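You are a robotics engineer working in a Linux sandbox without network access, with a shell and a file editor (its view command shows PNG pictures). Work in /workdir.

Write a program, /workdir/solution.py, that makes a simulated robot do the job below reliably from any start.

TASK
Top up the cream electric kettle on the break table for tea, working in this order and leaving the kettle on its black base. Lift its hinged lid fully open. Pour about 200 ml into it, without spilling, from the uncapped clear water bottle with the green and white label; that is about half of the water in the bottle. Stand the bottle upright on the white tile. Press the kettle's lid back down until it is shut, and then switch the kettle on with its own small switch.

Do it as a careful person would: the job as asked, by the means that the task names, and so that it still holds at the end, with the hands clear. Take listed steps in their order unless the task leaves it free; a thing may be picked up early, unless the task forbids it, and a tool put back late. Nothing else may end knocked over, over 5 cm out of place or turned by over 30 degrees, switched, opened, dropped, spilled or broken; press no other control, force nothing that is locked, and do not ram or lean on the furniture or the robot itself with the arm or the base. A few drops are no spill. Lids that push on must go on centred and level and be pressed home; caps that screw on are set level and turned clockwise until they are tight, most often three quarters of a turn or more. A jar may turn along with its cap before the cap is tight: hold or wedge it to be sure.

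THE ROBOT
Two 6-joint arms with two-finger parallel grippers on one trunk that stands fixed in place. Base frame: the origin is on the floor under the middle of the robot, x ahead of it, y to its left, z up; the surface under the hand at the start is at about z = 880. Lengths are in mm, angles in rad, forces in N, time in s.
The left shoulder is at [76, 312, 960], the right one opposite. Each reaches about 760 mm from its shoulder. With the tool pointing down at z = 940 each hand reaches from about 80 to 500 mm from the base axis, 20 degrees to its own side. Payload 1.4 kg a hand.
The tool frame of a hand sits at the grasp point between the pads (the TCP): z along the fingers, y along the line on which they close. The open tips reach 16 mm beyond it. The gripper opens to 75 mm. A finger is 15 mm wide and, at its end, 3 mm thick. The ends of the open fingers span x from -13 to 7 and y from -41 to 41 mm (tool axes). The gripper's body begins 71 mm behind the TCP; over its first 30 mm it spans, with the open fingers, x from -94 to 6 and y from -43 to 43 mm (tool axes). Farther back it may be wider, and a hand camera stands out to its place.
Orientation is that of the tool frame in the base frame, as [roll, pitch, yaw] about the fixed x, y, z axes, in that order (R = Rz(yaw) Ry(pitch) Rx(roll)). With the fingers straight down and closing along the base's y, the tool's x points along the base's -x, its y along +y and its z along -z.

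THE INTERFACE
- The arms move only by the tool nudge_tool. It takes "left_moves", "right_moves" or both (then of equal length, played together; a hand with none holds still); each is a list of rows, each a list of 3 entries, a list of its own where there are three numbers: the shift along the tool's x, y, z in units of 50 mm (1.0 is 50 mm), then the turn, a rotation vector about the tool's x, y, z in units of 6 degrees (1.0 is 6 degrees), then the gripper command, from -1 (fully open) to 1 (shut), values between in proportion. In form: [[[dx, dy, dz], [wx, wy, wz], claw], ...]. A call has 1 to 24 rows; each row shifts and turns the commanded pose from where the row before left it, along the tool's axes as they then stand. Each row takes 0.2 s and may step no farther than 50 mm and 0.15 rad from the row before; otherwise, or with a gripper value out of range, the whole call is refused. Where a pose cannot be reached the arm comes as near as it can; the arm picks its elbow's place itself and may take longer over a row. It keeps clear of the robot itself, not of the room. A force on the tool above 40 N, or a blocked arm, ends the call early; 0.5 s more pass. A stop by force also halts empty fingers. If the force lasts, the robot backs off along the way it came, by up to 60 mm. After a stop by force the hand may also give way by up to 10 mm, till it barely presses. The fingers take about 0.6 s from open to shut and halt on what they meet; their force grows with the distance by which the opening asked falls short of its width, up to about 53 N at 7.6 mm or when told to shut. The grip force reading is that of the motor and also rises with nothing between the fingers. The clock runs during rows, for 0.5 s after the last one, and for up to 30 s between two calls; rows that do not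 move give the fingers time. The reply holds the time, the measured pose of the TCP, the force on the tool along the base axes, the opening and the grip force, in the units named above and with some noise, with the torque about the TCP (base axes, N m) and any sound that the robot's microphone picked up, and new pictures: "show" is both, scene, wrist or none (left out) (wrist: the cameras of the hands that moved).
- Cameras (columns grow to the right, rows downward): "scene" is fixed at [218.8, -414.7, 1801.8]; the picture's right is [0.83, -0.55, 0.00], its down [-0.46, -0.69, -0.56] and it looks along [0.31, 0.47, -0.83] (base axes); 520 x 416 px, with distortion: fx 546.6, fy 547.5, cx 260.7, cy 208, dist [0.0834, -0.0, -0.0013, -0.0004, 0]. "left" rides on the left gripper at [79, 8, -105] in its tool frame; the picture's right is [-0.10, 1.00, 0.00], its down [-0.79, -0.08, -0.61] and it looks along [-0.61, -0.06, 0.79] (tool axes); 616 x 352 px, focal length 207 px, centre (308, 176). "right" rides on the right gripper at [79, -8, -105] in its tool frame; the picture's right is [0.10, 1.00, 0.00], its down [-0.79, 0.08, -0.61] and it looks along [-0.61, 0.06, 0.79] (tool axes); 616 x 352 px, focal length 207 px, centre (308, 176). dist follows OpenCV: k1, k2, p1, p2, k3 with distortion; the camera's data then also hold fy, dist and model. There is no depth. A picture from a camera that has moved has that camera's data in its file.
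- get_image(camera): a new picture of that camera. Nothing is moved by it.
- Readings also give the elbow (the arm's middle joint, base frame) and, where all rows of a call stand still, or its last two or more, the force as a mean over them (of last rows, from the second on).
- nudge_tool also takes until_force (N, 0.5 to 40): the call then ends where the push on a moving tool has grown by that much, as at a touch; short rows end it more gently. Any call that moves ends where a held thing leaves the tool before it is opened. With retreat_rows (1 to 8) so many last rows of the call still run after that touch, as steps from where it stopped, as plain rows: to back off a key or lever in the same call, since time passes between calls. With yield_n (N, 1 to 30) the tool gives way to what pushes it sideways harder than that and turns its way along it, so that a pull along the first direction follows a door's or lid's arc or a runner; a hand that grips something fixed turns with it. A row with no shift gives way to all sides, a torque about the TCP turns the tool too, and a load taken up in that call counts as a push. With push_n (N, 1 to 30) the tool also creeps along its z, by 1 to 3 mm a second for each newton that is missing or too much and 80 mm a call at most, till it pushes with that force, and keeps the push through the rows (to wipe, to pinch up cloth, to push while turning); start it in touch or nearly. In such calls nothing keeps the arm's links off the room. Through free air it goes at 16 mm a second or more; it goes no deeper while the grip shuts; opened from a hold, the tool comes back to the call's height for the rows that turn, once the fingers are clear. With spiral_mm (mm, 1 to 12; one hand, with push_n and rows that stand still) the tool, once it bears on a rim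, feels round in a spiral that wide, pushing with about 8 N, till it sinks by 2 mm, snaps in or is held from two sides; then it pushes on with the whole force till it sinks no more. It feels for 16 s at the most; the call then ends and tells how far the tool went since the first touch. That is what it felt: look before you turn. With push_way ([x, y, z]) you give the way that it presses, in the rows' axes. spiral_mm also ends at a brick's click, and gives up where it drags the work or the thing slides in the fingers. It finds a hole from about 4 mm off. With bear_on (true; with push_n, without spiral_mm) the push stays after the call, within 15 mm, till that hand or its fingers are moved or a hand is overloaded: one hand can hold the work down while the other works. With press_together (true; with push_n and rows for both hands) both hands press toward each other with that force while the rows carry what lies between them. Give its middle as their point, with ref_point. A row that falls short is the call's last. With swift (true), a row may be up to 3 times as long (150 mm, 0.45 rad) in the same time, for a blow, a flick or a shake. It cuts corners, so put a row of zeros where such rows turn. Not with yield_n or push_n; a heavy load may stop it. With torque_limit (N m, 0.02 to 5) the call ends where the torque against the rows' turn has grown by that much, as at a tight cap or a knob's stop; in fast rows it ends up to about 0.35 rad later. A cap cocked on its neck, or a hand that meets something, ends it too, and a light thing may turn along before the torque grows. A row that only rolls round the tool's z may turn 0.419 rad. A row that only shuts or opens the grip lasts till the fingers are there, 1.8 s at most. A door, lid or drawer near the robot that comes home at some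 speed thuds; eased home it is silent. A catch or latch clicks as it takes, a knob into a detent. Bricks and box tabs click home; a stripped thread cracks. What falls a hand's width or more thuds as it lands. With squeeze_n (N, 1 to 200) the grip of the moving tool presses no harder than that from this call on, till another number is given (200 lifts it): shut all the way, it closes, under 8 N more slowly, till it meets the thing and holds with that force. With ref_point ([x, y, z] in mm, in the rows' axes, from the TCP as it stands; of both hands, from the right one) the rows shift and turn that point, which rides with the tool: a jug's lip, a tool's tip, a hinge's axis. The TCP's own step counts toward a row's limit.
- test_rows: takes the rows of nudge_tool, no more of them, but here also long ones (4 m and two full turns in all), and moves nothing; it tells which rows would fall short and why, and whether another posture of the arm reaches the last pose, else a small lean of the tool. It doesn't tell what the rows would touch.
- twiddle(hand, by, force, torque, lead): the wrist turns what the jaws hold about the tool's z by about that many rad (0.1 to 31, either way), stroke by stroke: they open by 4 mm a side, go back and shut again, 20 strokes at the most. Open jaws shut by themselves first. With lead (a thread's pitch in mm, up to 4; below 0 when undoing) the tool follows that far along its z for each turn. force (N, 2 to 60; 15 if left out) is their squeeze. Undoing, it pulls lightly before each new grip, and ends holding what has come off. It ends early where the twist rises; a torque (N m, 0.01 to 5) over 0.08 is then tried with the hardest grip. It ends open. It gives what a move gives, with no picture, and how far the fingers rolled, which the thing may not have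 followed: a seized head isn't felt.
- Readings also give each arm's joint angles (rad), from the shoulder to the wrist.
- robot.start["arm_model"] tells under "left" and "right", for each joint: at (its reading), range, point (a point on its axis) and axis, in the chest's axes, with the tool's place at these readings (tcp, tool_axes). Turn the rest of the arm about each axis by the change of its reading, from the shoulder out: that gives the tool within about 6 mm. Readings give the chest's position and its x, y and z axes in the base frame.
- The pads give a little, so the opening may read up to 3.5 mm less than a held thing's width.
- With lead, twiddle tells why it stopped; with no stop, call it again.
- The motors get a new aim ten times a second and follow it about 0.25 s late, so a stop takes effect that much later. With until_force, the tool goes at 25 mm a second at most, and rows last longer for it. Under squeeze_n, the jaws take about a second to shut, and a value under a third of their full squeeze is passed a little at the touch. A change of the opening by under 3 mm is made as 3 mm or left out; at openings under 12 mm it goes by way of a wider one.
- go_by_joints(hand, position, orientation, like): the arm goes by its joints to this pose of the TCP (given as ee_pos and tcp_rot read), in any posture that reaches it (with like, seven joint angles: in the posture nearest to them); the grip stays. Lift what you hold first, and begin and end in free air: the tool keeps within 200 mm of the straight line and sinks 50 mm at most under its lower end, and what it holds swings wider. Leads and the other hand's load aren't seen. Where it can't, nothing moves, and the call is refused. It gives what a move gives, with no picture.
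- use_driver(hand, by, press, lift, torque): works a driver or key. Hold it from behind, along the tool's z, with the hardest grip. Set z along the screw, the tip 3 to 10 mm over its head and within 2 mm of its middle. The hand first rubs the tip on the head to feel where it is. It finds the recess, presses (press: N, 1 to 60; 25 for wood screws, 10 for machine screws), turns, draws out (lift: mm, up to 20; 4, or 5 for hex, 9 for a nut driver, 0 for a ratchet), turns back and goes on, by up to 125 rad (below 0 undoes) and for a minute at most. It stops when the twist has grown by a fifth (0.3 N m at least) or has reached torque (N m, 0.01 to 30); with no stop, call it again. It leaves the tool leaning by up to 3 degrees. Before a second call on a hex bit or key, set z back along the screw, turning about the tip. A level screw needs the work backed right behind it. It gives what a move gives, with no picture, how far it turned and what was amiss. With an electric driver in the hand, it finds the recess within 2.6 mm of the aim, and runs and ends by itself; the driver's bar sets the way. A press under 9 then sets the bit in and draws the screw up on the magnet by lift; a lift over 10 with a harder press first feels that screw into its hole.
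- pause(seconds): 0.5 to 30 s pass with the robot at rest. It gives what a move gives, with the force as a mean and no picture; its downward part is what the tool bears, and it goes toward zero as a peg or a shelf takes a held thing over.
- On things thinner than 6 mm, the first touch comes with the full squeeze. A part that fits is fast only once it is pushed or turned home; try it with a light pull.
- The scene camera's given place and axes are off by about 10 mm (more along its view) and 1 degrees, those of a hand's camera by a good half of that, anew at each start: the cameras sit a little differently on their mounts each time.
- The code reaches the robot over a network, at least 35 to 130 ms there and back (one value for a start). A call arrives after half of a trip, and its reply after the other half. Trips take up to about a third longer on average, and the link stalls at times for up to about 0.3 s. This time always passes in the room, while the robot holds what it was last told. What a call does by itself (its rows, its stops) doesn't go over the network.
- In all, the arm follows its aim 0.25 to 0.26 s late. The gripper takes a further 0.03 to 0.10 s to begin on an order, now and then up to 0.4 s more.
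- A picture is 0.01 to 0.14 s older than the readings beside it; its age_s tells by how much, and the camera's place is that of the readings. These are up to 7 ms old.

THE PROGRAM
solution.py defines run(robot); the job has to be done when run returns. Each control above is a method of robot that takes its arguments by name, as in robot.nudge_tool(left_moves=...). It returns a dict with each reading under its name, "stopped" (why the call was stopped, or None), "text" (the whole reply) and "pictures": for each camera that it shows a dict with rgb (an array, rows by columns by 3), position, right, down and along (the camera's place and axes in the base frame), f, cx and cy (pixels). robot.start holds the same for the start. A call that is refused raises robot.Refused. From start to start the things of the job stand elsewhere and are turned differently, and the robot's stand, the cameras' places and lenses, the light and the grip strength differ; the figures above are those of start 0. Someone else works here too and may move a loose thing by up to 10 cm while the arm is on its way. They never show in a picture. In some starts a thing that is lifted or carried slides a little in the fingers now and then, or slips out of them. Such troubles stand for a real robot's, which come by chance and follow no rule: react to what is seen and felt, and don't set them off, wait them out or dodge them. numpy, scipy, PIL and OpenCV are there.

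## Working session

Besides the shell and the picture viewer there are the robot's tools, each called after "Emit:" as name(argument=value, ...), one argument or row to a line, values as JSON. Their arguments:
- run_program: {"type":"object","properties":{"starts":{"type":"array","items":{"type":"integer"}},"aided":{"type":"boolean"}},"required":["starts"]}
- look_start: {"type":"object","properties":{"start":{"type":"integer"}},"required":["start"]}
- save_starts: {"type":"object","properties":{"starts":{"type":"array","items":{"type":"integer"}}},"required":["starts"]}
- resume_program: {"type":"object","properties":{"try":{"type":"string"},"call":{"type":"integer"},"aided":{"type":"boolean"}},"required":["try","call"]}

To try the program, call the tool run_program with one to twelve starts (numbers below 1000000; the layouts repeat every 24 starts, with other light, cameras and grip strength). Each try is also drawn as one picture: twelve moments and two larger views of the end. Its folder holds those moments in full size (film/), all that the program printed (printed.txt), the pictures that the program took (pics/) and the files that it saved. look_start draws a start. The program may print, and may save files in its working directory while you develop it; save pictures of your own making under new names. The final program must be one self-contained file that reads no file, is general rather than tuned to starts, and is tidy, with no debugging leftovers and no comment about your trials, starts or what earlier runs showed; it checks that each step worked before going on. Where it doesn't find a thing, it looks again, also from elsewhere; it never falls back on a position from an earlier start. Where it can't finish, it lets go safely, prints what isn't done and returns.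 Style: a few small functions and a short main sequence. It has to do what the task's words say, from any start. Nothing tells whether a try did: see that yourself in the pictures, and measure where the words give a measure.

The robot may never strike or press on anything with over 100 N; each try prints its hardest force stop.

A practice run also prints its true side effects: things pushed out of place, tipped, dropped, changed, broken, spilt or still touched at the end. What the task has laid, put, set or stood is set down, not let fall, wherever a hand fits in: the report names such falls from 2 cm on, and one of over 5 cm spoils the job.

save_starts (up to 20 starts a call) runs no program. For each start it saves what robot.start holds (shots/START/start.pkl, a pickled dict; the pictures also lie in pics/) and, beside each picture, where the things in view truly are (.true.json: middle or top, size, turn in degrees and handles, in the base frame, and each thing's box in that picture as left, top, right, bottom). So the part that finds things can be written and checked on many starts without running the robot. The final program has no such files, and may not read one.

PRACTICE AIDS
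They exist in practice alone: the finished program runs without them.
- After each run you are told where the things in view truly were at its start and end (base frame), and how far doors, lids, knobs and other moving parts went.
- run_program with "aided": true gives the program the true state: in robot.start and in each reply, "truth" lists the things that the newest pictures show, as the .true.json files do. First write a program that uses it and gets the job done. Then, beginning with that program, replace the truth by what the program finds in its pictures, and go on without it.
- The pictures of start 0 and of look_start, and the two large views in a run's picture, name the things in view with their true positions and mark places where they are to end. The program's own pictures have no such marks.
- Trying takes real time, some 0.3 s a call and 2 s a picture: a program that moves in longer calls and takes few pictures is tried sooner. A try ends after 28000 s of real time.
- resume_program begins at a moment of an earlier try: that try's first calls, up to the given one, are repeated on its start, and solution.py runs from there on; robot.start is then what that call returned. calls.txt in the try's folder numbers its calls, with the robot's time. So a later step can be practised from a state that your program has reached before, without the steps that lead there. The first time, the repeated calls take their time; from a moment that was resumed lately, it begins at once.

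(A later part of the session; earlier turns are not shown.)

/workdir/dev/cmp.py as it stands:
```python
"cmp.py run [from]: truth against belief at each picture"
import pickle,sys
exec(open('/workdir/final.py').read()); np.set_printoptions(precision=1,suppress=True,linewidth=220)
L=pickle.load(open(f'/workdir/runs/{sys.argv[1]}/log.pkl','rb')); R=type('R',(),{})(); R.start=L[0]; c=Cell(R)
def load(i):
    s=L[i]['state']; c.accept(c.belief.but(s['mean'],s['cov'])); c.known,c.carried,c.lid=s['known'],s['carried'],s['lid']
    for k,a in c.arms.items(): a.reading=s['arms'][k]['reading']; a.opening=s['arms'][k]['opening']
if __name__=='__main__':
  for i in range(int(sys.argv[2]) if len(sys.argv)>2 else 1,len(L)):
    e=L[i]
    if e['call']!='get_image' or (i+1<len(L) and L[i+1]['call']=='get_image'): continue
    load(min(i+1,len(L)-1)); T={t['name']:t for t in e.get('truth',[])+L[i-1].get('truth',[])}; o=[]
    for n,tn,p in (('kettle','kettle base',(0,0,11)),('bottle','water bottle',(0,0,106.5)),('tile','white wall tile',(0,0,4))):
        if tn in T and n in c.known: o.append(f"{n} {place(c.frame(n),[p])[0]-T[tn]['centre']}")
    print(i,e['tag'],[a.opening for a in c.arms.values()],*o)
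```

```bash
cd /workdir; cat src/d_see.py src/e_plan.py
```

```text
# ---------------------------------------------------------------- seeing

def sample(image, pixels):
    pixels = pixels.astype(np.float32)
    return cv2.remap(image, pixels[..., 0], pixels[..., 1], cv2.INTER_LINEAR)


class View:
    """A hand camera's picture, as slopes of brightness and yellowness."""

    def __init__(self, side, picture):
        self.side, self.focal = side, picture["f"]
        self.centre = np.array([picture["cx"], picture["cy"]]) - 0.5
        rgb = picture["rgb"].astype(np.float32)
        self.size = np.array(rgb.shape[1::-1])
        colour = np.dstack([rgb.mean(2), rgb[..., 0] - rgb[..., 2]]) * (200 / float(np.percentile(rgb, 90)))
        smooth = cv2.GaussianBlur(rgb, (0, 0), 1.2) + 15
        self.yellowness, self.greenness = colour[..., 1].copy(), np.log(smooth[..., 1] / smooth[..., 0])
        self.sharp, soft = (np.dstack([cv2.Sobel(cv2.GaussianBlur(colour, (0, 0), blur), -1, *way, scale=1 / 8)
                                       for way in ((1, 0), (0, 1))]) for blur in (0.5, 1.3))
        self.soft = soft / np.sqrt((soft ** 2).sum(2, keepdims=True) + 5 ** 2)

    def pixels(self, points):
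        """Where points, given in the camera's frame, lie in the picture."""
        return points[..., :2] / np.maximum(points[..., 2:], 10) * self.focal + self.centre

    def depths(self, seen_shapes):
        """A depth picture of shapes that stand at the given poses before the camera."""
        depth = np.full(self.size[::-1], np.inf, np.float32)
        faces = np.vstack([place(frame, shape.corners[shape.facing(inv(frame)[:3, 3])]) for shape, frame in seen_shapes])
        faces = faces[faces[..., 2].min(1) > 10]
        far, corners = faces[..., 2].max(1), np.rint(self.pixels(faces)).astype(np.int32)
        for i in np.argsort(-far):
            cv2.fillConvexPoly(depth, corners[i], far[i])
        return depth

    def outline(self, shape, frame, cover):
        """The shape's visible outline: points, pixels, normals and the slopes expected there."""
        distance = norm(place(frame, shape.middles[::8]), axis=1).mean()
        points, ways, contrast = shape.outline(inv(frame)[:3, 3], 2.5 * distance / self.focal)
        seen = place(frame, points)
        pixels = self.pixels(seen)
        along = self.pixels(place(frame, points + ways)) - pixels
        stretch = norm(along, axis=1, keepdims=True)
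        normals = along[:, ::-1] * [1, -1] / (stretch + 1e-9)
        weight = np.minimum(stretch * distance / self.focal, 1) / np.maximum(norm(contrast, axis=1, keepdims=True), 70)
        slopes = (normals[:, :, None] * (contrast * weight)[:, None]).reshape(-1, 4)
        column, row = np.rint(pixels.clip(0, self.size - 1)).astype(int).T
        visible = ((pixels > 3) & (pixels < self.size - 4)).all(1) & (seen[:, 2] > 30)
        visible &= cover[row, column] > seen[:, 2] - 5
        return points[visible], pixels[visible], normals[visible], slopes[visible]

    def best_shift(self, pixels, slopes, reach):
        """How well an outline fits the picture at best when shifted by up to reach pixels, and that shift."""
        if len(pixels) < 10:
            return 0, np.zeros(2)
        steps = np.arange(-(reach // 2), reach // 2 + 1) * 2
        shifts = np.stack(np.meshgrid(steps, steps), -1).reshape(-1, 2)
        fits = sample(self.soft, pixels + shifts[:, None]).reshape(len(shifts), -1) @ slopes.ravel()
        return fits.max(), shifts[fits.argmax()]

    def edges(self, pixels, normals, slopes, reach):
        """How far along its normal each outline point finds its edge, and how clearly (0 to 1)."""
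        steps = np.arange(-reach, reach + 0.1, 0.5)
        found = sample(self.sharp, pixels[:, None] + steps[:, None] * normals[:, None])
        response = (found * slopes[:, None]).sum(-1)
        rows = np.arange(len(pixels))
        best = (response * np.exp(-0.5 * (steps / reach) ** 2)).argmax(1).clip(1, len(steps) - 2)
        before, peak, after = (response[rows, best + k] for k in (-1, 0, 1))
        offsets = steps[best] + (0.25 * (after - before) / np.maximum(2 * peak - before - after, 1e-6)).clip(-0.5, 0.5)
        return offsets, np.maximum(peak, 0) / np.hypot(norm(found[rows, best], axis=1), 8)


class Belief:
    """Mean and covariance of all that is uncertain, six numbers for each name."""

    def __init__(self, names):
        self.part = {name: slice(6 * i, 6 * i + 6) for i, name in enumerate(names)}
        self.mean, self.cov = np.zeros(6 * len(names)), np.zeros((6 * len(names),) * 2)

    def __getitem__(self, name):
        return self.mean[..., self.part[name]]

    def frame(self, name):
        return pose(self[name][..., :3], self[name][..., 3:])

    def but(self, mean, cov):
        other = copy(self)
        other.mean, other.cov = mean, cov
        return other

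    def loosened(self, name, spread):
        cov = self.cov.copy()
        cov[self.part[name], self.part[name]] += np.diag(np.square(spread))
        return self.but(self.mean, cov)

    def reset(self, name, value, spread):
        mean, cov, part = self.mean.copy(), self.cov.copy(), self.part[name]
        mean[part], cov[part], cov[:, part] = value, 0, 0
        return self.but(mean, cov).loosened(name, spread)

    def tied(self, name, source):
        order = np.arange(len(self.mean))
        order[self.part[name]] = order[self.part[source]]
        return self.but(self.mean[order], self.cov[np.ix_(order, order)])

    def updated(self, guess, slopes, misses, weights, tolerance):
        """The belief after measurements that are linearised at the guess; outliers count little."""
        change = guess.mean - self.mean
        misses = misses + slopes @ change
        for _ in range(5):
            weighted = slopes.T * (weights / (1 + ((misses - slopes @ change) / tolerance) ** 2))
            cov = np.linalg.solve(np.eye(len(change)) + self.cov @ weighted @ slopes, self.cov)
            change = cov @ weighted @ misses
        return self.but(self.mean + change, (cov + cov.T) / 2)


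# x range, y range, step and turns to search through; the share of the outline that confirms a thing, and that finds it
Search = namedtuple("Search", "x y step turns confirms finds")
SEARCH = {"kettle": Search((550, 900), (-400, 250), 50, (-30, 0, 30), 0.35, 0.5),
          "tile": Search((300, 700), (-400, 300), 30, range(0, 180, 12), 0.25, 0.42),
          "bottle": Search((330, 760), (-380, 320), 15, (0,), 0.19, 0.3)}


class Scene:
    """Where the things stand and where the hands truly are."""

    def __init__(self, robot):
        self.robot, self.arms = robot, {side: Arm(robot, side) for side in SIDES}
        self.belief = Belief([*SIDES, *(side + " camera" for side in SIDES), *SEARCH, "room"])
        for side in SIDES:
            self.belief = self.belief.loosened(side, np.array([0.7, 1, 1.5, 2.5, 2, 2.5]) * DEG)
            self.belief = self.belief.loosened(side + " camera", [3.5, 3.5, 6] + [0.3 * DEG] * 3)
        self.shapes = {"kettle": kettle_shape(0), "tile": tile_shape(), "bottle": bottle_shape()}
        self.known, self.carried, self.views, self.lid, self.label = set(), {}, [], 0, None
        self.pictured = {side: arm.reading for side, arm in self.arms.items()}

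    def tool(self, side, belief):
        return self.arms[side].chain.tool(self.arms[side].reading + belief[side])

    def frame(self, name, belief=None):
        belief = belief or self.belief
        if name not in self.carried:
            return belief.frame(name)
        side, hold = self.carried[name]
        return self.tool(side, belief) @ hold

    def camera(self, view, belief):
        return self.tool(view.side, belief) @ self.arms[view.side].seat @ belief.frame(view.side + " camera")

    def seen(self, view, name, belief):
        return inv(self.camera(view, belief)) @ self.frame(name, belief)

    def accept(self, belief):
        self.belief = belief
        for side, arm in self.arms.items():
            arm.errors = belief[side]

    def photograph(self, sides=SIDES):
        """Take new pictures. The reading errors of an arm that has moved may have changed a little."""
        self.views = [View(side, self.robot.get_image(camera=side)["pictures"][side]) for side in sides]
        for side, arm in self.arms.items():
            moved = min(norm(arm.reading - self.pictured[side]) / 0.5 + 0.1, 1)
            self.belief = self.belief.loosened(side, [moved * (0.3 if arm.weight else 0.15) * DEG] * 6)
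            self.pictured[side] = arm.reading
            for name, shape in hand_shapes(arm.opening).items():
                name = f"{side} {name}"
                self.shapes[name], self.carried[name] = shape, (side, np.eye(4))
                self.known.add(name)

    def covers(self, name, views=None):
        """For each picture, the depths of all that may hide the thing."""
        return {view: cv2.erode(view.depths([(self.shapes[other], self.seen(view, other, self.belief))
                                             for other in sorted(self.known - {name})]), np.ones((5, 5)))
                for view in views or self.views}

    def slopes(self, view, name, points, belief):
        """How the points move in the picture with each number of the belief."""
        count = len(belief.mean)
        nudged = belief.but(belief.mean + 1e-4 * np.eye(count + 1, count, -1), None)
        pixels = view.pixels(place(self.seen(view, name, nudged), points))
        return np.moveaxis(pixels[1:] - pixels[0], 0, -1) / 1e-4

    def doubt(self, view, name, belief):
        """By how many pixels the thing may lie off its expected place in the picture."""
        slopes = self.slopes(view, name, self.shapes[name].middles.mean(0, keepdims=True), belief)[0]
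        return np.clip(3 * np.sqrt(np.diag(slopes @ belief.cov @ slopes.T).max()), 2, 44)

    def fit(self, name, shape, covers, prior, reach=None):
        """Fit the outline to the pictures. Gives the share of it that lies on edges, and the new belief."""
        belief, share = prior, 0
        for turn, near in enumerate((5, 4, 3, 2, 2)):
            found, length = [], 25
            for view, cover in covers.items():
                frame = self.seen(view, name, belief)
                points, pixels, normals, slopes = view.outline(shape, frame, np.minimum(cover, view.depths([(shape, frame)])))
                if len(points) >= 10:
                    shift = view.best_shift(pixels, slopes, 0 if turn else reach or self.doubt(view, name, prior))[1]
                    offsets, clear = view.edges(pixels + shift, normals, slopes, near)
                    found.append((np.einsum("pa,pas->ps", normals, self.slopes(view, name, points, belief)),
                                  offsets + normals @ shift, clear))
                    length += norm(slopes, axis=1).sum()
            if not found:
                return 0, prior
            slopes, misses, clear = map(np.concatenate, zip(*found))
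            share = (clear * np.exp(-0.5 * misses ** 2)).sum() / length
            belief = prior.updated(belief, slopes, misses, clear ** 2, near / 3 if turn else 6)
        return share, belief

    def likely_places(self, name, covers, reach):
        """The few places on the table where the thing's outline fits the pictures best."""
        x, y, step, turns = SEARCH[name][:4]
        places = np.array(list(product(range(*x, step), range(*y, step), [TABLE], [0], [0], np.radians(turns))))
        fits, lengths = np.zeros(len(places)), np.full(len(places), 25.0)
        for view, cover in covers.items():
            for i, frame in enumerate(inv(self.camera(view, self.belief)) @ pose(places[:, :3], places[:, 3:])):
                _, pixels, _, slopes = view.outline(self.shapes[name], frame, cover)
                fits[i] += view.best_shift(pixels, slopes, reach)[0]
                lengths[i] += norm(slopes, axis=1).sum()
        places = places[np.argsort(-fits / lengths)]
        for _ in range(4):
            yield places[0]
            places = places[norm(places - places[0], axis=1) > 1.5 * step]

    def confirm(self, name):
        """Is the thing in the pictures where it is expected? Gives the share of its outline found there, else 0."""
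        if name not in self.known:
            return 0
        share, belief = self.fit(name, self.shapes[name], self.covers(name), self.belief)
        if share < SEARCH[name].confirms:
            return 0
        self.accept(belief)
        return share

    def find(self, name):
        """Is the thing in the pictures, where it is expected or anywhere else on the table?"""
        search, before = SEARCH[name], self.belief
        best = self.confirm(name)
        if best < search.finds:
            covers, reach = self.covers(name), 36 if name == "kettle" else search.step / 3
            spread = [search.step, search.step] + ([3, 0, 0, 0] if name == "bottle" else [1, 0, 0, 12 * DEG])
            for spot in self.likely_places(name, covers, reach):
                share, belief = self.fit(name, self.shapes[name], covers, before.reset(name, spot, spread), reach)
                if share > max(search.finds, best + 0.04):
                    best = share
                    self.accept(belief.tied("room", name) if name == "kettle" and name not in self.known else belief)
            if best:
                self.known.add(name)
        return best > 0

    def calibrate_cameras(self):
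        """Find from the fingers in the pictures how each camera sits on its hand."""
        for view in self.views:
            name = view.side + " fingers"
            share, belief = self.fit(name, self.shapes[name], self.covers(name, [view]), self.belief)
            if share > 0.45:
                self.accept(belief)

    def label_prints(self, view, holds):
        """The edges of the green print that the picture shows on the label, for each pose of the bottle in the hand."""
        eye = inv(self.arms[view.side].seat @ self.belief.frame(view.side + " camera"))
        green = sample(view.greenness, view.pixels(place(eye @ holds, LABEL)))
        prints = np.tanh((green[:, 19:] - green[:, :-19]) / 0.08)
        return prints / (norm(prints, axis=1, keepdims=True) + 1e-6)

    def track_bottle(self, view):
        """Follow the label's print to see how the bottle has slid in the fingers. Is the print found?"""
        slides = np.array(list(product(range(-6, 9, 2), range(-22, 5), range(-12, 13, 2))))
        holds = inv(GRIP) @ pose(slides[:, :2] @ [X, Z]) @ swing(GRIP[:3, 3], np.outer(slides[:, 2] * DEG, Y))
        matches = self.label_prints(view, holds) @ self.label
        best = (matches - 0.01 * ((slides / [6, 12, 8]) ** 2).sum(1)).argmax()
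        if matches[best] > 0.45:
            self.carried["bottle"] = view.side, holds[best]
        return matches[best] > 0.45

    def lid_angle(self):
        """Whether the lid is seen shut or open: its angle, or None if the pictures do not tell."""
        covers = self.covers("kettle")
        shut, lifted = (self.fit("kettle", Shape(*lid_parts(angle)), covers, self.belief, 2)[0] for angle in (0, LID_OPEN))
        if lifted > 0.22 or shut > max(0.22, 3 * lifted):
            self.expect_lid(LID_OPEN if lifted > 0.22 else 0)
            return self.lid

    def expect_lid(self, angle):
        self.lid, self.shapes["kettle"] = angle, kettle_shape(angle)

    def lamp_is_lit(self):
        """Does the blue lamp on the switch shine in the newest picture?"""
        view = self.views[0]
        spot = place(self.seen(view, "kettle", self.belief), [SWITCH_LAMP])[0]
        size = int(24 * view.focal / spot[2])
        patch = cv2.getRectSubPix(view.yellowness, (size, size), tuple(view.pixels(spot)))
        return np.percentile(patch, 5) < -15


# ---------------------------------------------------------------- keeping clear

# Upright rounded boxes: middle x and y, half length and half width, radius, top above the table.
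ROOM = [(100, 0, 500, 900, 0, TILE_TOP),  # table; the room is measured from the kettle's base
        (350, 0, 200, 900, 0, 900),  # wall and sockets
        (-200, -470, 207, 256, 0, 275), (-420, -600, 30, 110, 0, 275),  # microwave and its handle
        (-100, 252, 0, 0, 46, 113), (-280, 332, 0, 0, 60, 82), (-280, 472, 0, 0, 60, 82), (72, 552, 55, 130, 0, 190)]
UNSEEN_ROOM = [(800, 0, 500, 900, 0, 270)]
TRUNK = [(0, 0, 60, 170, 30, 60)]
KETTLE = [(0, 0, 0, 0, 90, 30), (0, 0, 0, 0, 79, 90), (0, 0, 0, 0, 73, 150), (0, 2, 0, 0, 66, 211),
          (0, -95, 0, 32, 12, 205), (0, 55, 0, 0, 26, 211)]
LID = {0: [(0, 0, 0, 0, 58, 222), (0, 13, 0, 0, 12, 241)], LID_OPEN: [(0, -60, 48, 8, 12, 337)]}
BOTTLE = [(0, 0, 0, 0, 33, 145), (0, 0, 0, 0, 25, 175), (0, 0, 0, 0, 16, BOTTLE_TOP)]
BOTTLE_BALLS = np.array([(0, 0, 34, 38), (0, 0, 80, 34), (0, 0, 125, 34), (0, 0, 165, 24), (0, 0, 200, 18)])


def gaps(centres, radii, frame, boxes):
    """The least distance from the balls to each of the boxes."""
    boxes, centres = np.array(boxes, float), place(inv(frame), centres)[..., None, :]
    outside = abs(centres[..., :2] - boxes[:, :2]) - boxes[:, 2:4]
    aside = norm(np.maximum(outside, 0), axis=-1) + np.minimum(outside.max(-1), 0) - boxes[:, 4]
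    above = centres[..., 2] - boxes[:, 5]
    distance = np.hypot(np.maximum(aside, 0), np.maximum(above, 0)) + np.minimum(np.maximum(aside, above), 0)
    return (distance - radii[:, None]).min(-2)


class Cell(Scene):
    """The scene, with moves that keep clear of what is in it."""

    def __init__(self, robot):
        super().__init__(robot)
        self.poured, self.full, self.stand = 0, None, None
        self.random = np.random.default_rng(0)

    def clearance(self, arm, q, opening, hold=None, touch=""):
        """For each posture, the gap to each obstacle but the one to be touched. Hold: a bottle's pose in the hand."""
        centres, radii = arm.balls(q, opening)
        if hold is not None:
            centres = np.concatenate([centres, place(arm.chain.tool(q) @ hold, BOTTLE_BALLS[:, :3])], -2)
            radii = np.r_[radii, BOTTLE_BALLS[:, 3]]
        obstacles = [(pose(TABLE * Z), UNSEEN_ROOM)]
        if "kettle" in self.known:
            obstacles = [(pose(self.belief["room"][:3]), ROOM), (self.frame("kettle"), KETTLE + LID[self.lid] * (touch != "lid"))]
        if "bottle" in self.known and "bottle" not in self.carried and touch != "bottle":
            obstacles.append((self.frame("bottle"), BOTTLE))
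        other = self.arms[SIDES[arm.side == "left"]]
        others, other_radii = other.balls(other.posture, other.opening)
        apart = norm(centres[..., None, :] - others[3::2], axis=-1) - radii[:, None] - other_radii[3::2] - 20
        return np.concatenate([gaps(centres, radii, *obstacle) for obstacle in obstacles]
                              + [gaps(centres[..., 10:, :], radii[10:], pose(TABLE * Z), TRUNK), apart.min((-1, -2))[..., None]], -1)

    def hold(self, arm):
        """The bottle's pose in the arm's tool frame, if it holds it."""
        if self.carried.get("bottle", ("",))[0] == arm.side:
            return inv(arm.tool) @ self.frame("bottle")

    def rate(self, arm, poses, opening, slack=3, **how):
        """A cost for each of several runs of tool poses: infinite if out of reach or in something's way."""
        q, misses = arm.chain.solve(poses)
        room = self.clearance(arm, q, opening, **how).min(1)
        strain = 30 * (q[..., 4] - np.pi / 2) ** 2 + 300 * np.maximum(0.9 - q[..., 2], 0) + (20 + 10 * misses) * misses
        cost = (np.maximum(40 - room, 0) ** 2).sum(1) / 4 + strain.max(1)
        return np.where((room.min(1) > 0) & (misses.max(1) < slack), cost, np.inf)

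    def route(self, arm, goal):
        """A smooth path of postures to the goal that stays clear of things and keeps a held bottle upright."""
        start, hold, t = arm.posture, self.hold(arm), np.linspace(0, 1, 30)[:, None]
        ends = self.clearance(arm, np.array([start, goal]), arm.opening, hold).min(0)
        bends, spread = np.zeros((1, 2, 6)), 0.4
        for _ in range(16):
            paths = start + (goal - start) * t + 3 * t * (1 - t) * ((1 - t) * bends[:, :1] + t * bends[:, 1:])
            paths[:, 1:] = paths[:, 1:].clip(*arm.chain.easy.T)
            room, tools = self.clearance(arm, paths, arm.opening, hold), arm.chain.tool(paths)
            tilt = np.zeros(paths.shape[:2]) if hold is None else np.arccos((tools @ hold)[..., 2, 2].clip(-1, 1)) / DEG
            strides = norm(np.gradient(tools[..., :3, 3], axis=1), axis=-1) + 100 * norm(np.gradient(paths, axis=1), axis=-1)
            danger = (np.maximum(50 - room, 0) ** 2 + 30 * np.maximum(np.minimum(ends, 25) - room, 0) ** 2).sum(-1)
            order = np.argsort((strides * (200 + danger + 10 * np.maximum(tilt - 15, 0) ** 2)).sum(1))
            if len(bends) == 1 and (room >= np.minimum(ends, 45) - 1).all() and tilt.max() < 15:
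                break
            spread = spread if len(bends) == 1 else 0.6 * spread + 0.45 * bends[order[:8]].std(0)
            bends = np.vstack([bends[order[:3]], bends[order[:8]].mean(0) + spread * self.random.normal(size=(50, 2, 6))])
        if (room[order[0]] < np.minimum(ends, 12) - 4).any() or tilt[order[0]].max() > 35:
            raise Trouble(f"no clear way for the {arm.side} arm")
        return paths[order[0]]

    def travel(self, arm, goal):
        arm.trim = np.zeros(6)
        arm.drive(self.route(arm, arm.chain.solve(goal)[0])[1:], 22 if arm.weight else 35)
        arm.jump(arm.command)
```

```bash
cd /workdir; cat src/f_task.py
```

```text
# ---------------------------------------------------------------- looking round

# Tool poses above everything on the table: x, distance from the middle, z, pitch, roll.
REST = (270, 170, 1185, 49, 0)
LOOKOUTS = [(280, 170, 1190, 38, 0), (380, 190, 1205, 35, 25), (320, 150, 1200, 44, -30), REST,
            (300, 130, 1190, 42, 20), (390, 250, 1200, 34, 0), (280, 230, 1185, 45, -15), REST]


def look_from(cell, arm, lookout=REST):
    x, y, z, pitch, roll = lookout
    side = 1 if arm.side == "left" else -1
    yaw = np.arctan2(-50 - side * y, 650 - x) / DEG
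    cell.travel(arm, aim((x, side * y, z), yaw, pitch, side * roll))


def raise_arms(cell):
    """Draw each hand up and back in its own upright plane, which is free."""
    for arm in cell.arms.values():
        arm.drive(np.linspace(arm.posture, [arm.posture[0], -0.25, 1.2, 1.45, np.pi / 2, 0], 10), 35)


def survey(cell, names, least=1):
    """Look from at least so many places, and from more till all the named things are seen."""
    missing = list(names)
    for count, lookout in enumerate(LOOKOUTS, 1):
        for arm in cell.arms.values():
            look_from(cell, arm, lookout)
        cell.photograph()
        cell.calibrate_cameras()
        for name in names:
            if name == "kettle" or count >= least and "kettle" in cell.known:
                if cell.find(name) and name in missing:
                    missing.remove(name)
        if count >= least and not missing:
            break
    for arm in cell.arms.values():
        look_from(cell, arm)
    if missing:
        raise Trouble("cannot see the " + " or the ".join(missing))


def look_for(cell, *names):
    """See whether the things still stand where they stood; look round for them if they are not in view."""
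    cell.photograph()
    if not all(cell.find(name) for name in names):
        survey(cell, names)


def approach(cell, name, runs, rate, sides=SIDES, watch=False):
    """Bring the best suited hand to the first pose of the best run, given in the thing's frame, and look again.

    Starts anew where the thing has been moved meanwhile. Gives the arm and the run.
    """
    for _ in range(4):
        frame = cell.frame(name)
        costs = np.array([rate(cell.arms[side], frame @ runs) for side in sides])
        if np.isinf(costs.min()):
            raise NoWay(f"no free way to the {name}")
        side, best = np.unravel_index(costs.argmin(), costs.shape)
        arm = cell.arms[sides[side]]
        cell.travel(arm, frame @ runs[best, 0])
        cell.photograph(SIDES if watch else [arm.side])
        if name != "kettle":
            cell.confirm("kettle")
        seen = cell.find(name)
        if seen and norm((cell.frame(name) - frame)[:3, 3]) < 30:
            return arm, runs[best]
        look_from(cell, arm)
        if not seen:
            survey(cell, ["kettle", name][name == "kettle":])
    raise Trouble(f"the {name} is not where it was seen")


# ---------------------------------------------------------------- the lid

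def lid_run(angles, grips):
    """The hand's poses before the lid, on it at each of its angles, and drawn back."""
    arc, away = swing(HINGE, np.outer(angles, DEG * X)) @ grips, pose((-28, 0, -90))
    return np.vstack([arc[:1] @ away, arc, arc[-1:] @ away])


def knob_runs(start, end):
    """The runs on the knob, and how frail each is: to reach far, the grip is short and pivots as the lid rises."""
    angles, runs, frailty = np.linspace(start, end + 5 if end else -2, 8), [], []
    styles = [*product((-7, -2, 3, 8), [0], (0, 8)), (-7, 6, 8), (-7, 8, 10), (-7, 10, 11)]
    for yaw, (pitch, pivot, short) in product(range(-30, 55, 5), styles):
        grips = [aim(KNOB + 0.4 * pivot * Z, yaw, pitch - pivot * angle / LID_OPEN) for angle in angles]
        runs.append(lid_run(angles, grips @ pose(-short * Z)))
        frailty.append(100 * pivot + 10 * short)
    return np.array(runs), np.array(frailty)


def rim_runs():
    """The runs that lower the lid by its rim till the lower finger is just above the kettle."""
    grips = [aim(RIM, yaw, 0, roll) for yaw, roll in product(range(-20, 25, 4), (-90, 90))]
    return np.array([lid_run(np.linspace(LID_OPEN, 26, 8), grip) for grip in grips]), 0


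def swing_lid(cell, runs, frailty, end, pushes=()):
    """Grip the lid, turn it about its hinge, push it down ever harder till it clicks, let go and draw back."""
    slack = 12 if end else 3
    arm, run = approach(cell, "kettle", runs, lambda arm, poses: cell.rate(arm, poses, 44, slack, touch="lid") + frailty)
    run = cell.frame("kettle") @ run
    arm.set_grip(44)
    for goal in run[1] @ pose((-6, 0, -22)), run[1]:
        arm.slide(goal)
        arm.settle()
    arm.heard = ""
    try:
        arm.set_grip(0, squeeze=10)
        if arm.opening < 2.5:
            raise Trouble("the fingers missed the lid")
        arm.drive(arm.chain.solve(run[1:-1], arm.posture)[0], 14)
        if not pushes:
            arm.settle(5)
        for arm.push in pushes:
            arm.drive(arm.goal[None], 4)
            if "click" in arm.heard:
                break
        arm.push, arm.trim = 0, np.zeros(6)
        arm.drive(arm.posture[None], 4)
        cell.expect_lid(end)
    finally:
        arm.set_grip(40)
        arm.slide(arm.tool @ inv(run[-2]) @ run[-1])
        cell.belief = cell.belief.loosened("kettle", [2, 2, 0, 0, 0, 3 * DEG])
    look_from(cell, arm)


def set_lid(cell, angle):
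    """Open or shut the lid by its knob. Where the open lid's knob cannot be reached, it is first lowered by its rim."""
    pushes = () if angle else (3, 5)
    try:
        if cell.lid != angle or pushes:
            swing_lid(cell, *knob_runs(cell.lid, angle), angle, pushes)
    except NoWay:
        if not cell.lid:
            raise
        swing_lid(cell, *rim_runs(), 0)
        swing_lid(cell, *knob_runs(0, 0), 0, pushes)
    cell.photograph()
    cell.confirm("kettle")
    if cell.lid_angle() != angle:
        raise Trouble("the lid is not seen " + ("open" if angle else "shut"))


# ---------------------------------------------------------------- the bottle

GRIP_BACK = np.array([-95, 0, 20])
HEADINGS = pose(turn=np.outer(np.arange(-100, 101, 6) * DEG, Z))
POUR_ML, EMPTY_GRAMS = 200, 15
# The most water (ml) that the bottle keeps at each tilt (degrees).
TILTS, KEPT = [50, 65, 71, 75, 79, 82, 85, 89, 92, 95, 105], [490, 470, 445, 415, 360, 305, 243, 155, 85, 38, 0]


def side_runs(base):
    """For each heading, the hand's poses at a bottle that stands at the base: behind it, at it, and lifted."""
    return base @ HEADINGS[:, None] @ pose([GRIP_BACK, GRIP_BACK / 2, (0, 0, 0), 45 * Z]) @ GRIP


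def pour_runs(cell, tilts, hold):
    """For each heading, the hand's poses beside the kettle as the bottle tips to the right, its mouth over the opening."""
    path = [np.interp(tilts, [0, 45, 70, 95], values)
            for values in ([-38, -14, -10, -10], [145, 128, 126, 126], [245, 262, 276, 284])]
    bottles = HEADINGS[:, None] @ pose(np.transpose(path), np.multiply.outer(tilts, DEG * X)) @ pose(-GRIP_HEIGHT * Z)
    slid = place(GRIP @ hold, [BOTTLE_TOP * Z])[0] - BOTTLE_TOP * Z
    return cell.frame("kettle") @ bottles @ pose(-slid) @ GRIP


def pour_costs(cell, arm, hold):
    return cell.rate(arm, pour_runs(cell, [0, 45, 70, 92], hold), 58, hold=hold, touch="bottle")


def take_bottle(cell):
    """Grip the bottle from the side, with a hand that can also do the rest, and lift it."""
    def rate(arm, poses):
        later = cell.rate(arm, side_runs(pose(cell.belief["tile"][:3] + TILE_TOP * Z)), 75, touch="bottle").min()
        return cell.rate(arm, poses, 75, touch="bottle") + later + pour_costs(cell, arm, inv(GRIP)).min()

    if "bottle" in cell.carried:
        return cell.arms[cell.carried["bottle"][0]]
    for arm in cell.arms.values():
        if arm.opening < 70:
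            arm.set_grip(75)
    look_for(cell, "kettle", "bottle")
    arm, run = approach(cell, "bottle", side_runs(np.eye(4)), rate, watch=True)
    arm.slide(cell.frame("bottle") @ run[2] @ inv(GRIP) @ pose(GRIP_BACK * [0.6, 0, 0]) @ GRIP)
    arm.settle()
    cell.photograph()
    cell.confirm("kettle")
    if not cell.confirm("bottle"):
        arm.slide(cell.frame("bottle") @ run[0])
        raise Trouble("the bottle is no longer before the hand")
    arm.slide(cell.frame("bottle") @ run[2])
    arm.settle(3)
    arm.set_grip(0, squeeze=24)
    if not 55 < arm.opening < 68:
        arm.set_grip(75)
        arm.slide(cell.frame("bottle") @ run[0])
        raise Trouble("the fingers missed the bottle")
    cell.stand, hold = cell.frame("bottle") @ run[2] @ inv(GRIP), inv(GRIP)
    cell.carried["bottle"] = arm.side, hold
    cell.photograph([arm.side])
    cell.label = cell.label_prints(cell.views[0], hold[None])[0]
    arm.weight, arm.centre = (420 - cell.poured) * GRAM, place(hold, [70 * Z])[0]
    arm.slide(pose(45 * Z) @ cell.stand @ GRIP, 8)
    return arm


def check_hold(cell, arm):
    """See how the bottle sits in the fingers now. Gives its pose in the hand."""
    cell.photograph(sorted(SIDES, key=lambda side: side != arm.side))
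    if arm.opening < 55 or not cell.track_bottle(cell.views[0]):
        raise Trouble("the bottle has slipped")
    cell.confirm("kettle")
    arm.centre = place(cell.hold(arm), [70 * Z])[0]
    return cell.hold(arm)


def weigh_bottle(cell, arm):
    """Hold the bottle upright beside the kettle and weigh it. Gives the heading to pour at."""
    hold = check_hold(cell, arm)
    costs = pour_costs(cell, arm, hold)
    if np.isinf(costs.min()):
        raise Trouble("no free place to pour from")
    cell.travel(arm, pour_runs(cell, [0], hold)[costs.argmin(), 0])
    grams = arm.weigh()
    check_hold(cell, arm)
    arm.weight, cell.full = np.clip(grams, 100, 520) * GRAM, cell.full or grams
    cell.poured = cell.full - grams
    return costs.argmin()


def tip_bottle(cell, arm, heading, tilt):
    """Tip the bottle slowly to the tilt, let it run out, and right it again."""
    def move(start, end, speed):
        arm.follow(pour_runs(cell, np.linspace(start, end, 6), cell.hold(arm))[heading], speed)

    move(0, 50, 25)
    try:
        check_hold(cell, arm)
        move(50, tilt - 12, 10)
        for stage in (tilt - 6, tilt):
            arm.weight = min(arm.weight, (np.interp(stage, TILTS, KEPT) + EMPTY_GRAMS) * GRAM)
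            move(stage - 6, stage, 3)
        arm.read(cell.robot.pause(seconds=6))
    finally:
        move(np.arccos(cell.frame("bottle")[2, 2]) / DEG, 50, 20)
        move(50, 0, 25)


def pour(cell):
    """Pour in a few goes, weighing the bottle in between, till the amount is in the kettle."""
    set_lid(cell, LID_OPEN)
    arm = take_bottle(cell)
    heading = weigh_bottle(cell, arm)
    kept = cell.full - cell.poured - EMPTY_GRAMS
    for share in 0.75, 1, 0.6, 0.6, 0.8, 1, 1:
        missing = POUR_ML - cell.poured
        if missing < 15:
            return
        if cell.lid_angle() == 0:
            raise Trouble("the lid has fallen shut")
        if place(inv(cell.hold(arm)), [(0, 0, 0)])[0, 2] > GRIP_HEIGHT + 13:
            raise Trouble("the bottle has slid too far to pour from")
        kept -= share * missing
        tip_bottle(cell, arm, heading, np.interp(kept, KEPT[::-1], TILTS[::-1]))
        heading = weigh_bottle(cell, arm)
    raise Trouble("too little water comes out")


def set_down(cell, arm):
    """Lower the held bottle till it stands at its place, let go and draw back."""
    try:
        arm.slide(cell.stand @ pose(12 * Z) @ inv(cell.hold(arm)))
        arm.settle(2.5)
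        arm.slide(cell.stand @ inv(cell.hold(arm)), 4)
        arm.weight, arm.push = 0, 0.5
        arm.drive(arm.goal[None], 4)
    finally:
        release(cell, arm)


def release(cell, arm):
    spot, tool = cell.frame("bottle")[:2, 3], arm.tool
    del cell.carried["bottle"]
    cell.belief = cell.belief.reset("bottle", [*spot, cell.stand[2, 3], 0, 0, 0], [6, 6, 3, 0, 0, 0])
    arm.weight, arm.push, arm.goal = 0, 0, arm.posture
    arm.jump(arm.commands(arm.goal))
    arm.set_grip(75)
    arm.slide(pose(GRIP_BACK[0] * tool[:3, 2] * [1, 1, 0] + GRIP_BACK[2] * Z) @ tool)


def carry_to_tile(cell, arm):
    for _ in range(3):
        middle = pose(cell.belief["tile"][:3] + TILE_TOP * Z)
        costs = cell.rate(arm, side_runs(middle), 75)
        if np.isinf(costs.min()):
            raise Trouble("no free way to the tile")
        cell.travel(arm, middle @ HEADINGS[costs.argmin()] @ pose(40 * Z) @ inv(cell.hold(arm)))
        check_hold(cell, arm)
        if not cell.find("tile"):
            raise Trouble("cannot see the tile")
        if norm(cell.belief["tile"][:2] - middle[:2, 3]) < 25:
            break
    cell.stand = pose(cell.belief["tile"][:3] + TILE_TOP * Z) @ HEADINGS[costs.argmin()]


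def is_on_tile(cell):
    off = place(inv(cell.frame("tile")), [cell.belief["bottle"][:3]])[0]
    return "bottle" not in cell.carried and abs(off[0]) < 45 and abs(off[1]) < 12


def stand_on_tile(cell):
    if is_on_tile(cell):
        return
    arm = take_bottle(cell)
    carry_to_tile(cell, arm)
    set_down(cell, arm)
    cell.photograph()
    cell.confirm("kettle")
    cell.confirm("bottle")
    look_from(cell, arm)
    look_for(cell, *SEARCH)
    if not is_on_tile(cell):
        raise Trouble("the bottle is not seen on the tile")


# ---------------------------------------------------------------- the switch

def switch_on(cell):
    """Press the switch down with the shut fingertips, more firmly each time till it clicks, and look at its lamp."""
    tips = np.array([aim(SWITCH, yaw, pitch) @ pose((-5, 0, -15))
                     for yaw, pitch in product(range(-60, 66, 6), (32, 42, 52))])
    back = np.array([pose(45 * Z - 40 * tip[:3, 2] * [1, 1, 0]) for tip in tips])
    runs = np.stack([back @ tips, pose(12 * Z) @ tips, pose(-8 * Z) @ tips], 1)
    arm, run = approach(cell, "kettle", runs, lambda arm, poses: cell.rate(arm, poses, 0))
    arm.set_grip(0, squeeze=15)
    kettle = cell.frame("kettle")
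    arm.slide(kettle @ run[1])
    arm.settle()
    arm.heard = ""
    for arm.push in (0, 1, 2, 3, 4):
        arm.slide(kettle @ run[2], 4)
        if "click" in arm.heard:
            break
    arm.push = 0
    arm.slide(kettle @ run[1], 8)
    arm.slide(kettle @ run[0])
    cell.photograph([arm.side])
    lit = cell.confirm("kettle") and cell.lamp_is_lit()
    look_from(cell, arm)
    if not lit:
        raise Trouble("the switch's lamp is not lit")


# ---------------------------------------------------------------- the job

def put_back(cell, arm):
    """Stand the held bottle down. If it has slipped, the opening tells how far up it the fingers are."""
    arm.read(cell.robot.pause(seconds=2))
    if arm.opening < 55:
        height = np.interp(arm.opening, [30, 36, 48, 60], [195, 172, 153, 128])
        cell.carried["bottle"] = arm.side, inv(GRIP) @ pose((GRIP_HEIGHT - height) * Z)
    if arm.opening < 15 or cell.frame("bottle")[2, 3] < TABLE + 20:
        return release(cell, arm)
    arm.goal = arm.posture
    arm.jump(arm.commands(arm.goal))
    if norm((cell.frame("bottle") - cell.stand)[:3, 3]) > 60:
        cell.travel(arm, pose(40 * Z) @ cell.stand @ inv(cell.hold(arm)))
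    set_down(cell, arm)


def let_go(cell):
    """Stand a held bottle down and bring both hands to rest."""
    if "bottle" in cell.carried:
        put_back(cell, cell.arms[cell.carried["bottle"][0]])
    for arm in cell.arms.values():
        arm.jump(arm.command)
        look_from(cell, arm)


def look_round(cell):
    survey(cell, list(SEARCH), 1 if cell.known >= set(SEARCH) else 4)
    cell.photograph()
    cell.confirm("kettle")
    cell.lid_angle()


def attempt(cell, step):
    """Do the step; after trouble, let go, look round and begin it anew. Gives the trouble that remains."""
    trouble = None
    for _ in range(5):
        try:
            if trouble:
                let_go(cell)
                look_round(cell)
            return step(cell)
        except (Trouble, cell.robot.Refused) as error:
            trouble = error
    return trouble


STEPS = [("find the things", look_round),
         ("open the lid", lambda cell: set_lid(cell, LID_OPEN)),
         ("pour the water", pour),
         ("stand the bottle on the tile", stand_on_tile),
         ("shut the lid", lambda cell: set_lid(cell, 0)),
         ("switch the kettle on", switch_on)]


def run(robot):
    cell = Cell(robot)
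    raise_arms(cell)
    for count, (_, step) in enumerate(STEPS):
        trouble = attempt(cell, step)
        if trouble:
            attempt(cell, let_go)
            print(f"Stopped, as {trouble}. Not done: " + "; ".join(name for name, _ in STEPS[count:]) + ".")
            return
    print(f"Done: about {cell.poured:.0f} ml poured, the lid is shut and the kettle is on.")
```

```bash
cd /workdir; ls runs | tail -12; cat dev/hook.py; awk 'length>120 {print FILENAME": "FNR": "length}' src/*.py; cat dev/ed.py
```

```text
021_start55
021_start7
022_start14
022_start17
022_start21
022_start7
023_start0
023_start16
023_start19
023_start21
023_start23
023_start79


# ======== development hooks
import pickle, time, traceback, functools
np.set_printoptions(precision=1, suppress=True, linewidth=200)
LOG = []; CELL = []; T0 = time.time()
def dbg(*a):
    print(*a, file=open('dbg.txt', 'a'))
def state():
    c = CELL[0]
    return dict(mean=c.belief.mean.copy(), cov=c.belief.cov.copy(), known=set(c.known), carried=dict(c.carried), lid=c.lid,
                arms={s: dict(reading=a.reading, opening=a.opening, goal=a.goal, command=a.command, errors=a.errors, weight=a.weight, trim=a.trim) for s, a in c.arms.items()})
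class Spy:
    def __init__(s, robot):
        s.r = robot; s.start = robot.start; s.Refused = robot.Refused; s.tag = ''; s.n = 0; LOG.append(dict(robot.start, tag='start'))
    def __getattr__(s, name):
        def call(**kw):
            if name == "pause" and s.tag == "tip_bottle" and 'truth' in s.start: dbg('   TRUE', [(t['tilt'], t['centre']) for t in s.get_image(camera='left').get('truth', []) if t['name'] == 'water bottle'])
            try: r = getattr(s.r, name)(**kw)
            except s.Refused as e: dbg('REFUSED', name, str(e)[:300]); raise
            s.n += 1; LOG.append(dict(r, tag=s.tag, call=name, kw=kw, state=state()))
            if r.get('stopped'): dbg('STOPPED', r['stopped'])
            for l in r['text'].split('\n'):
                if 'heard' in l or 'short' in l: dbg('   >>', s.n, l[:200])
            return r
        return call
def wrap(owner, name, say):
    f = getattr(owner, name) if owner else globals()[name]
    @functools.wraps(f)
    def g(*a, **k):
        if not owner: dbg(f'== {name} call {len(LOG)} real {time.time()-T0:.0f}'); CELL[0].robot.tag = name
        r = f(*a, **k)
        if say: dbg(f'  {len(LOG)-1} {name}', say(r, *a, **k))
        return r
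    setattr(owner, name, g) if owner else globals().__setitem__(name, g)
def err(r, a, *x, **k): return f"{a.side[0]} p {a.tool[:3,3].round()} err {(a.tool-a.chain.tool(a.goal))[:3,3]} rot {turn_of(a.tool@inv(a.chain.tool(a.goal)))/DEG}"
def where(c, n): return f"{c.belief[n][:3]} {c.belief[n][3:]/DEG}"
wrap(Scene, 'find', lambda r, c, n: f"{n} {r} {where(c,n)}")
_fit = Scene.fit
def fit(c, n, shape, covers, prior, reach=None):
    r = _fit(c, n, shape, covers, prior, reach)
    if 'fingers' not in n or r[0] < .45: dbg(f"      fit {n} {''.join(v.side[0] for v in covers)} {'' if reach is None else 'r%d'%reach} {r[0]:.2f}", *([r[1][n][:3], r[1][n][3:]/DEG] if n in prior.part else []))
    LOG[-1].setdefault('fits', []).append((n, r[0], r[1].mean, reach))
    return r
Scene.fit = fit
wrap(Scene, 'lid_angle', lambda r, c: r); wrap(Scene, 'lamp_is_lit', lambda r, c: r)
wrap(Arm, 'follow', err); wrap(Arm, 'settle', err); wrap(Arm, 'weigh', lambda r, *a: round(r)); wrap(Arm, 'set_grip', lambda r, a, *x, **k: a.opening)
wrap(Cell, 'route', lambda r, c, a, g: f"{a.side[0]} to {a.chain.tool(g)[:3,3].round()} q {g.round(2).tolist()} clear {c.clearance(a,r,a.opening,c.hold(a)).min(1)[[0,-1]]} min {c.clearance(a,r,a.opening,c.hold(a)).min():.0f}")
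wrap(Scene, 'track_bottle', lambda r, c, v: f"{(c.label_prints(v,c.carried['bottle'][1][None])@c.label)[0]:.2f} {r} slid {place(GRIP@c.carried['bottle'][1],[90*Z])[0]-90*Z} {turn_of(GRIP@c.carried['bottle'][1])/DEG}")
for n in HOOKED: wrap(None, n, (lambda r, c, a, h, t: f"asked {t:.1f} poured before {c.poured:.0f}") if n == 'tip_bottle' else None)
STEPS = [(n, globals().get(f.__name__, f)) for n, f in STEPS]
_tinit = Trouble.__init__
def tinit(s, *a): _tinit(s, *a); dbg('TROUBLE', len(LOG), *a)
Trouble.__init__ = tinit
_init = Cell.__init__
def init(c, robot): _init(c, robot); CELL.append(c)
Cell.__init__ = init
_run = run
def run(robot):
    try: _run(Spy(robot))
    except Exception: dbg(traceback.format_exc()); print(traceback.format_exc()[-400:])
    finally:
        dbg('end real %.0f' % (time.time() - T0), 'errors', {s: a.errors / DEG for s, a in CELL[0].arms.items()}); pickle.dump(LOG, open('log.pkl', 'wb'))
src/b_shapes.py: 15: 125
src/c_arm.py: 17: 121
src/c_arm.py: 57: 130
src/c_arm.py: 64: 132
src/c_arm.py: 76: 124
src/d_see.py: 32: 121
src/d_see.py: 198: 126
src/d_see.py: 281: 123
src/e_plan.py: 45: 130
src/e_plan.py: 52: 133
src/e_plan.py: 77: 125
src/e_plan.py: 83: 122
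src/f_task.py: 104: 121
src/f_task.py: 164: 123
def edit(p,*pairs):
    p='/workdir/src/'+p; s=open(p).read()
    for a,b in pairs:
        if isinstance(a,tuple):
            i=s.index(a[0]); j=s.index(a[1],i) if a[1] else len(s); s=s[:i]+b+s[j:]
        else:
            assert s.count(a)==1,(p,a,s.count(a)); s=s.replace(a,b)
    open(p,'w').write(s)
```

```bash
cd /workdir; grep -n "route" runs/023_start0/dbg.txt | awk '{ if ($NF < 15) print }'; echo; grep -n "route" runs/023_start16/dbg.txt | awk '{ if ($NF < 15) print }'; echo;  for r in runs/023_*; do echo $r; grep "route" $r/dbg.txt | awk '{ if ($NF < 12) print }'; done; cat dev/calls.py
```

```text
54:  49 route r to [ 270. -170. 1185.] q [0.66, -0.26, 1.27, 1.45, 1.8, 0.27] clear [  1.7 108.7] min 2
155:  281 route r to [ 635. -176. 1166.] q [0.2, 0.3, 1.76, -0.58, 1.79, 1.41] clear [89.7 13.1] min 13

171:  293 route r to [ 270. -170. 1185.] q [0.66, -0.26, 1.27, 1.45, 1.8, 0.27] clear [  3.1 177.9] min 3

runs/023_start0
  49 route r to [ 270. -170. 1185.] q [0.66, -0.26, 1.27, 1.45, 1.8, 0.27] clear [  1.7 108.7] min 2
runs/023_start16
  293 route r to [ 270. -170. 1185.] q [0.66, -0.26, 1.27, 1.45, 1.8, 0.27] clear [  3.1 177.9] min 3
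runs/023_start19
runs/023_start21
runs/023_start23
runs/023_start79
"calls.py run from to [thing]: command against reading for the right or left arm"
import sys; args=sys.argv[:]; __name__='x'; exec(open('/workdir/dev/cmp.py').read())
name=args[4] if len(args)>4 else 'water bottle'
for i in range(int(args[2]),int(args[3])+1):
    e=L[i]
    if e['call']=='get_image': continue
    s='left' if 'left_moves' in e['kw'] or e['kw'].get('hand')=='left' else 'right'; a=c.arms[s]; n=L[min(i+1,len(L)-1)]['state']['arms'][s]
    T=[t for t in e.get('truth',[]) if t['name']==name]
    print(i,e['call'][:5],'t%.0f'%e['t'],'S' if e['stopped'] else '','p',np.round(e[s+'_ee_pos']).astype(int),'cmd-p',(a.chain.tool(n['command'])[:3,3]-e[s+'_ee_pos']).round().astype(int),'dq',(n['command']-n['reading'])/DEG,'F',np.round(e[s+'_ft_force']).astype(int),'o',e[s+'_opening'],
          *[[v for k,v in t.items() if k in('centre','tilt','angle','at','value','turned_to','position')] for t in T])
```

```bash
cd /workdir; cat dev/cmp.py; sed -n 35,56p runs/023_start0/dbg.txt; sed -n 155,172p runs/023_start16/dbg.txt
```

```text
"cmp.py run [from]: truth against belief at each picture"
import pickle,sys
exec(open('/workdir/final.py').read()); np.set_printoptions(precision=1,suppress=True,linewidth=220)
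L=pickle.load(open(f'/workdir/runs/{sys.argv[1]}/log.pkl','rb')); R=type('R',(),{})(); R.start=L[0]; c=Cell(R)
def load(i):
    s=L[i]['state']; c.accept(c.belief.but(s['mean'],s['cov'])); c.known,c.carried,c.lid=s['known'],s['carried'],s['lid']
    for k,a in c.arms.items(): a.reading=s['arms'][k]['reading']; a.opening=s['arms'][k]['opening']
if __name__=='__main__':
  for i in range(int(sys.argv[2]) if len(sys.argv)>2 else 1,len(L)):
    e=L[i]
    if e['call']!='get_image' or (i+1<len(L) and L[i+1]['call']=='get_image'): continue
    load(min(i+1,len(L)-1)); T={t['name']:t for t in e.get('truth',[])+L[i-1].get('truth',[])}; o=[]
    for n,tn,p in (('kettle','kettle base',(0,0,11)),('bottle','water bottle',(0,0,106.5)),('tile','white wall tile',(0,0,4))):
        if tn in T and n in c.known: o.append(f"{n} {place(c.frame(n),[p])[0]-T[tn]['centre']}")
    print(i,e['tag'],[a.opening for a in c.arms.values()],*o)
      fit kettle lr r2 0.05 [726.6 -90.8 879.4] [0.  0.  1.5]
  32 lid_angle 0
== swing_lid call 33 real 55
  32 route r to [ 642. -111. 1138.] q [0.29, 0.39, 1.54, -0.4, 1.49, 0.0] clear [96.8 34.2] min 34
      fit kettle r  0.49 [731.8 -84.4 879.3] [0.  0.  1.9]
      fit kettle r r36 0.50 [734.2 -87.4 880.9] [0. 0. 0.]
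      fit kettle r r36 0.13 [ 555.2 -100.5  881.3] [  0.    0.  -16.2]
      fit kettle r r36 0.33 [752.1 -75.1 881.2] [  0.    0.  -11.5]
      fit kettle r r36 0.28 [728.2 -92.3 880.7] [  0.    0.  -59.4]
  35 find kettle True [731.8 -84.4 879.3] [0.  0.  1.9]
  36 set_grip 43.9
  37 follow r p [ 708.  -82. 1123.] err [-2.4 -1.9  4.4] rot [ 0.6 -0.1 -0.2]
  38 settle r p [ 710.  -80. 1118.] err [-0.5 -0.7 -0.3] rot [-0.1 -0.1  0.2]
  39 follow r p [ 730.  -73. 1116.] err [-0.9 -1.3  2.4] rot [-0.1 -0.4  0.1]
  40 settle r p [ 732.  -72. 1114.] err [ 1.  -0.3  0.8] rot [-0.1 -0.3  0. ]
  41 set_grip 23.3
  46 settle r p [ 735. -157. 1170.] err [0.3 4.5 0.3] rot [ 0.6 -0.1  0.5]
  48 set_grip 40.1
  49 follow r p [ 654. -183. 1132.] err [ 3.9  2.6 -7.9] rot [-0.4  1.  -0.3]
  49 route r to [ 270. -170. 1185.] q [0.66, -0.26, 1.27, 1.45, 1.8, 0.27] clear [  1.7 108.7] min 2
      fit kettle lr  0.73 [732.6 -81.1 879.2] [0. 0. 0.]
      fit kettle lr r2 0.32 [732.6 -81.1 879.2] [ 0.  0. -0.]
  275 route r to [ 639. -265. 1201.] q [-0.02, 0.32, 1.25, 0.26, 1.56, 1.44] clear [162.5  26. ] min 26
      fit kettle r  0.48 [ 734.2 -168.   879.2] [ 0.   0.  -1.1]
      fit kettle r r36 0.54 [ 729.9 -164.8  880.5] [ 0.  -0.   0.9]
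      fit kettle r r36 0.09 [ 557.3 -310.2  880. ] [ 0.  0. -7.]
      fit kettle r r36 0.14 [ 924.2 -135.5  880.1] [ 0.   0.  -6.5]
      fit kettle r r36 0.31 [ 558.5 -115.9  880. ] [-0.   0.  36.4]
  279 find kettle True [ 729.9 -164.8  880.5] [ 0.  -0.   0.9]
  280 set_grip 43.5
  281 follow r p [ 701. -244. 1185.] err [-1.8 -1.6  4.5] rot [-0.1 -0.5 -0.1]
  284 settle r p [ 703. -242. 1180.] err [ 0.5  0.1 -1. ] rot [ 0.   0.2 -0. ]
  285 follow r p [ 723. -235. 1175.] err [-0.   0.1  0.3] rot [-0.1  0.1  0. ]
  285 settle r p [ 723. -235. 1175.] err [-0.   0.1  0.3] rot [-0.1  0.1  0. ]
  286 set_grip 23.2
   >> 289 heard: click
  292 set_grip 40.3
  293 follow r p [ 640. -127. 1139.] err [ 2.8 -1.  -7.3] rot [-0.4  0.9  0.3]
  293 route r to [ 270. -170. 1185.] q [0.66, -0.26, 1.27, 1.45, 1.8, 0.27] clear [  3.1 177.9] min 3
      fit kettle lr  0.77 [ 733.2 -165.   880.2] [-0.  -0.  -0.9]
```

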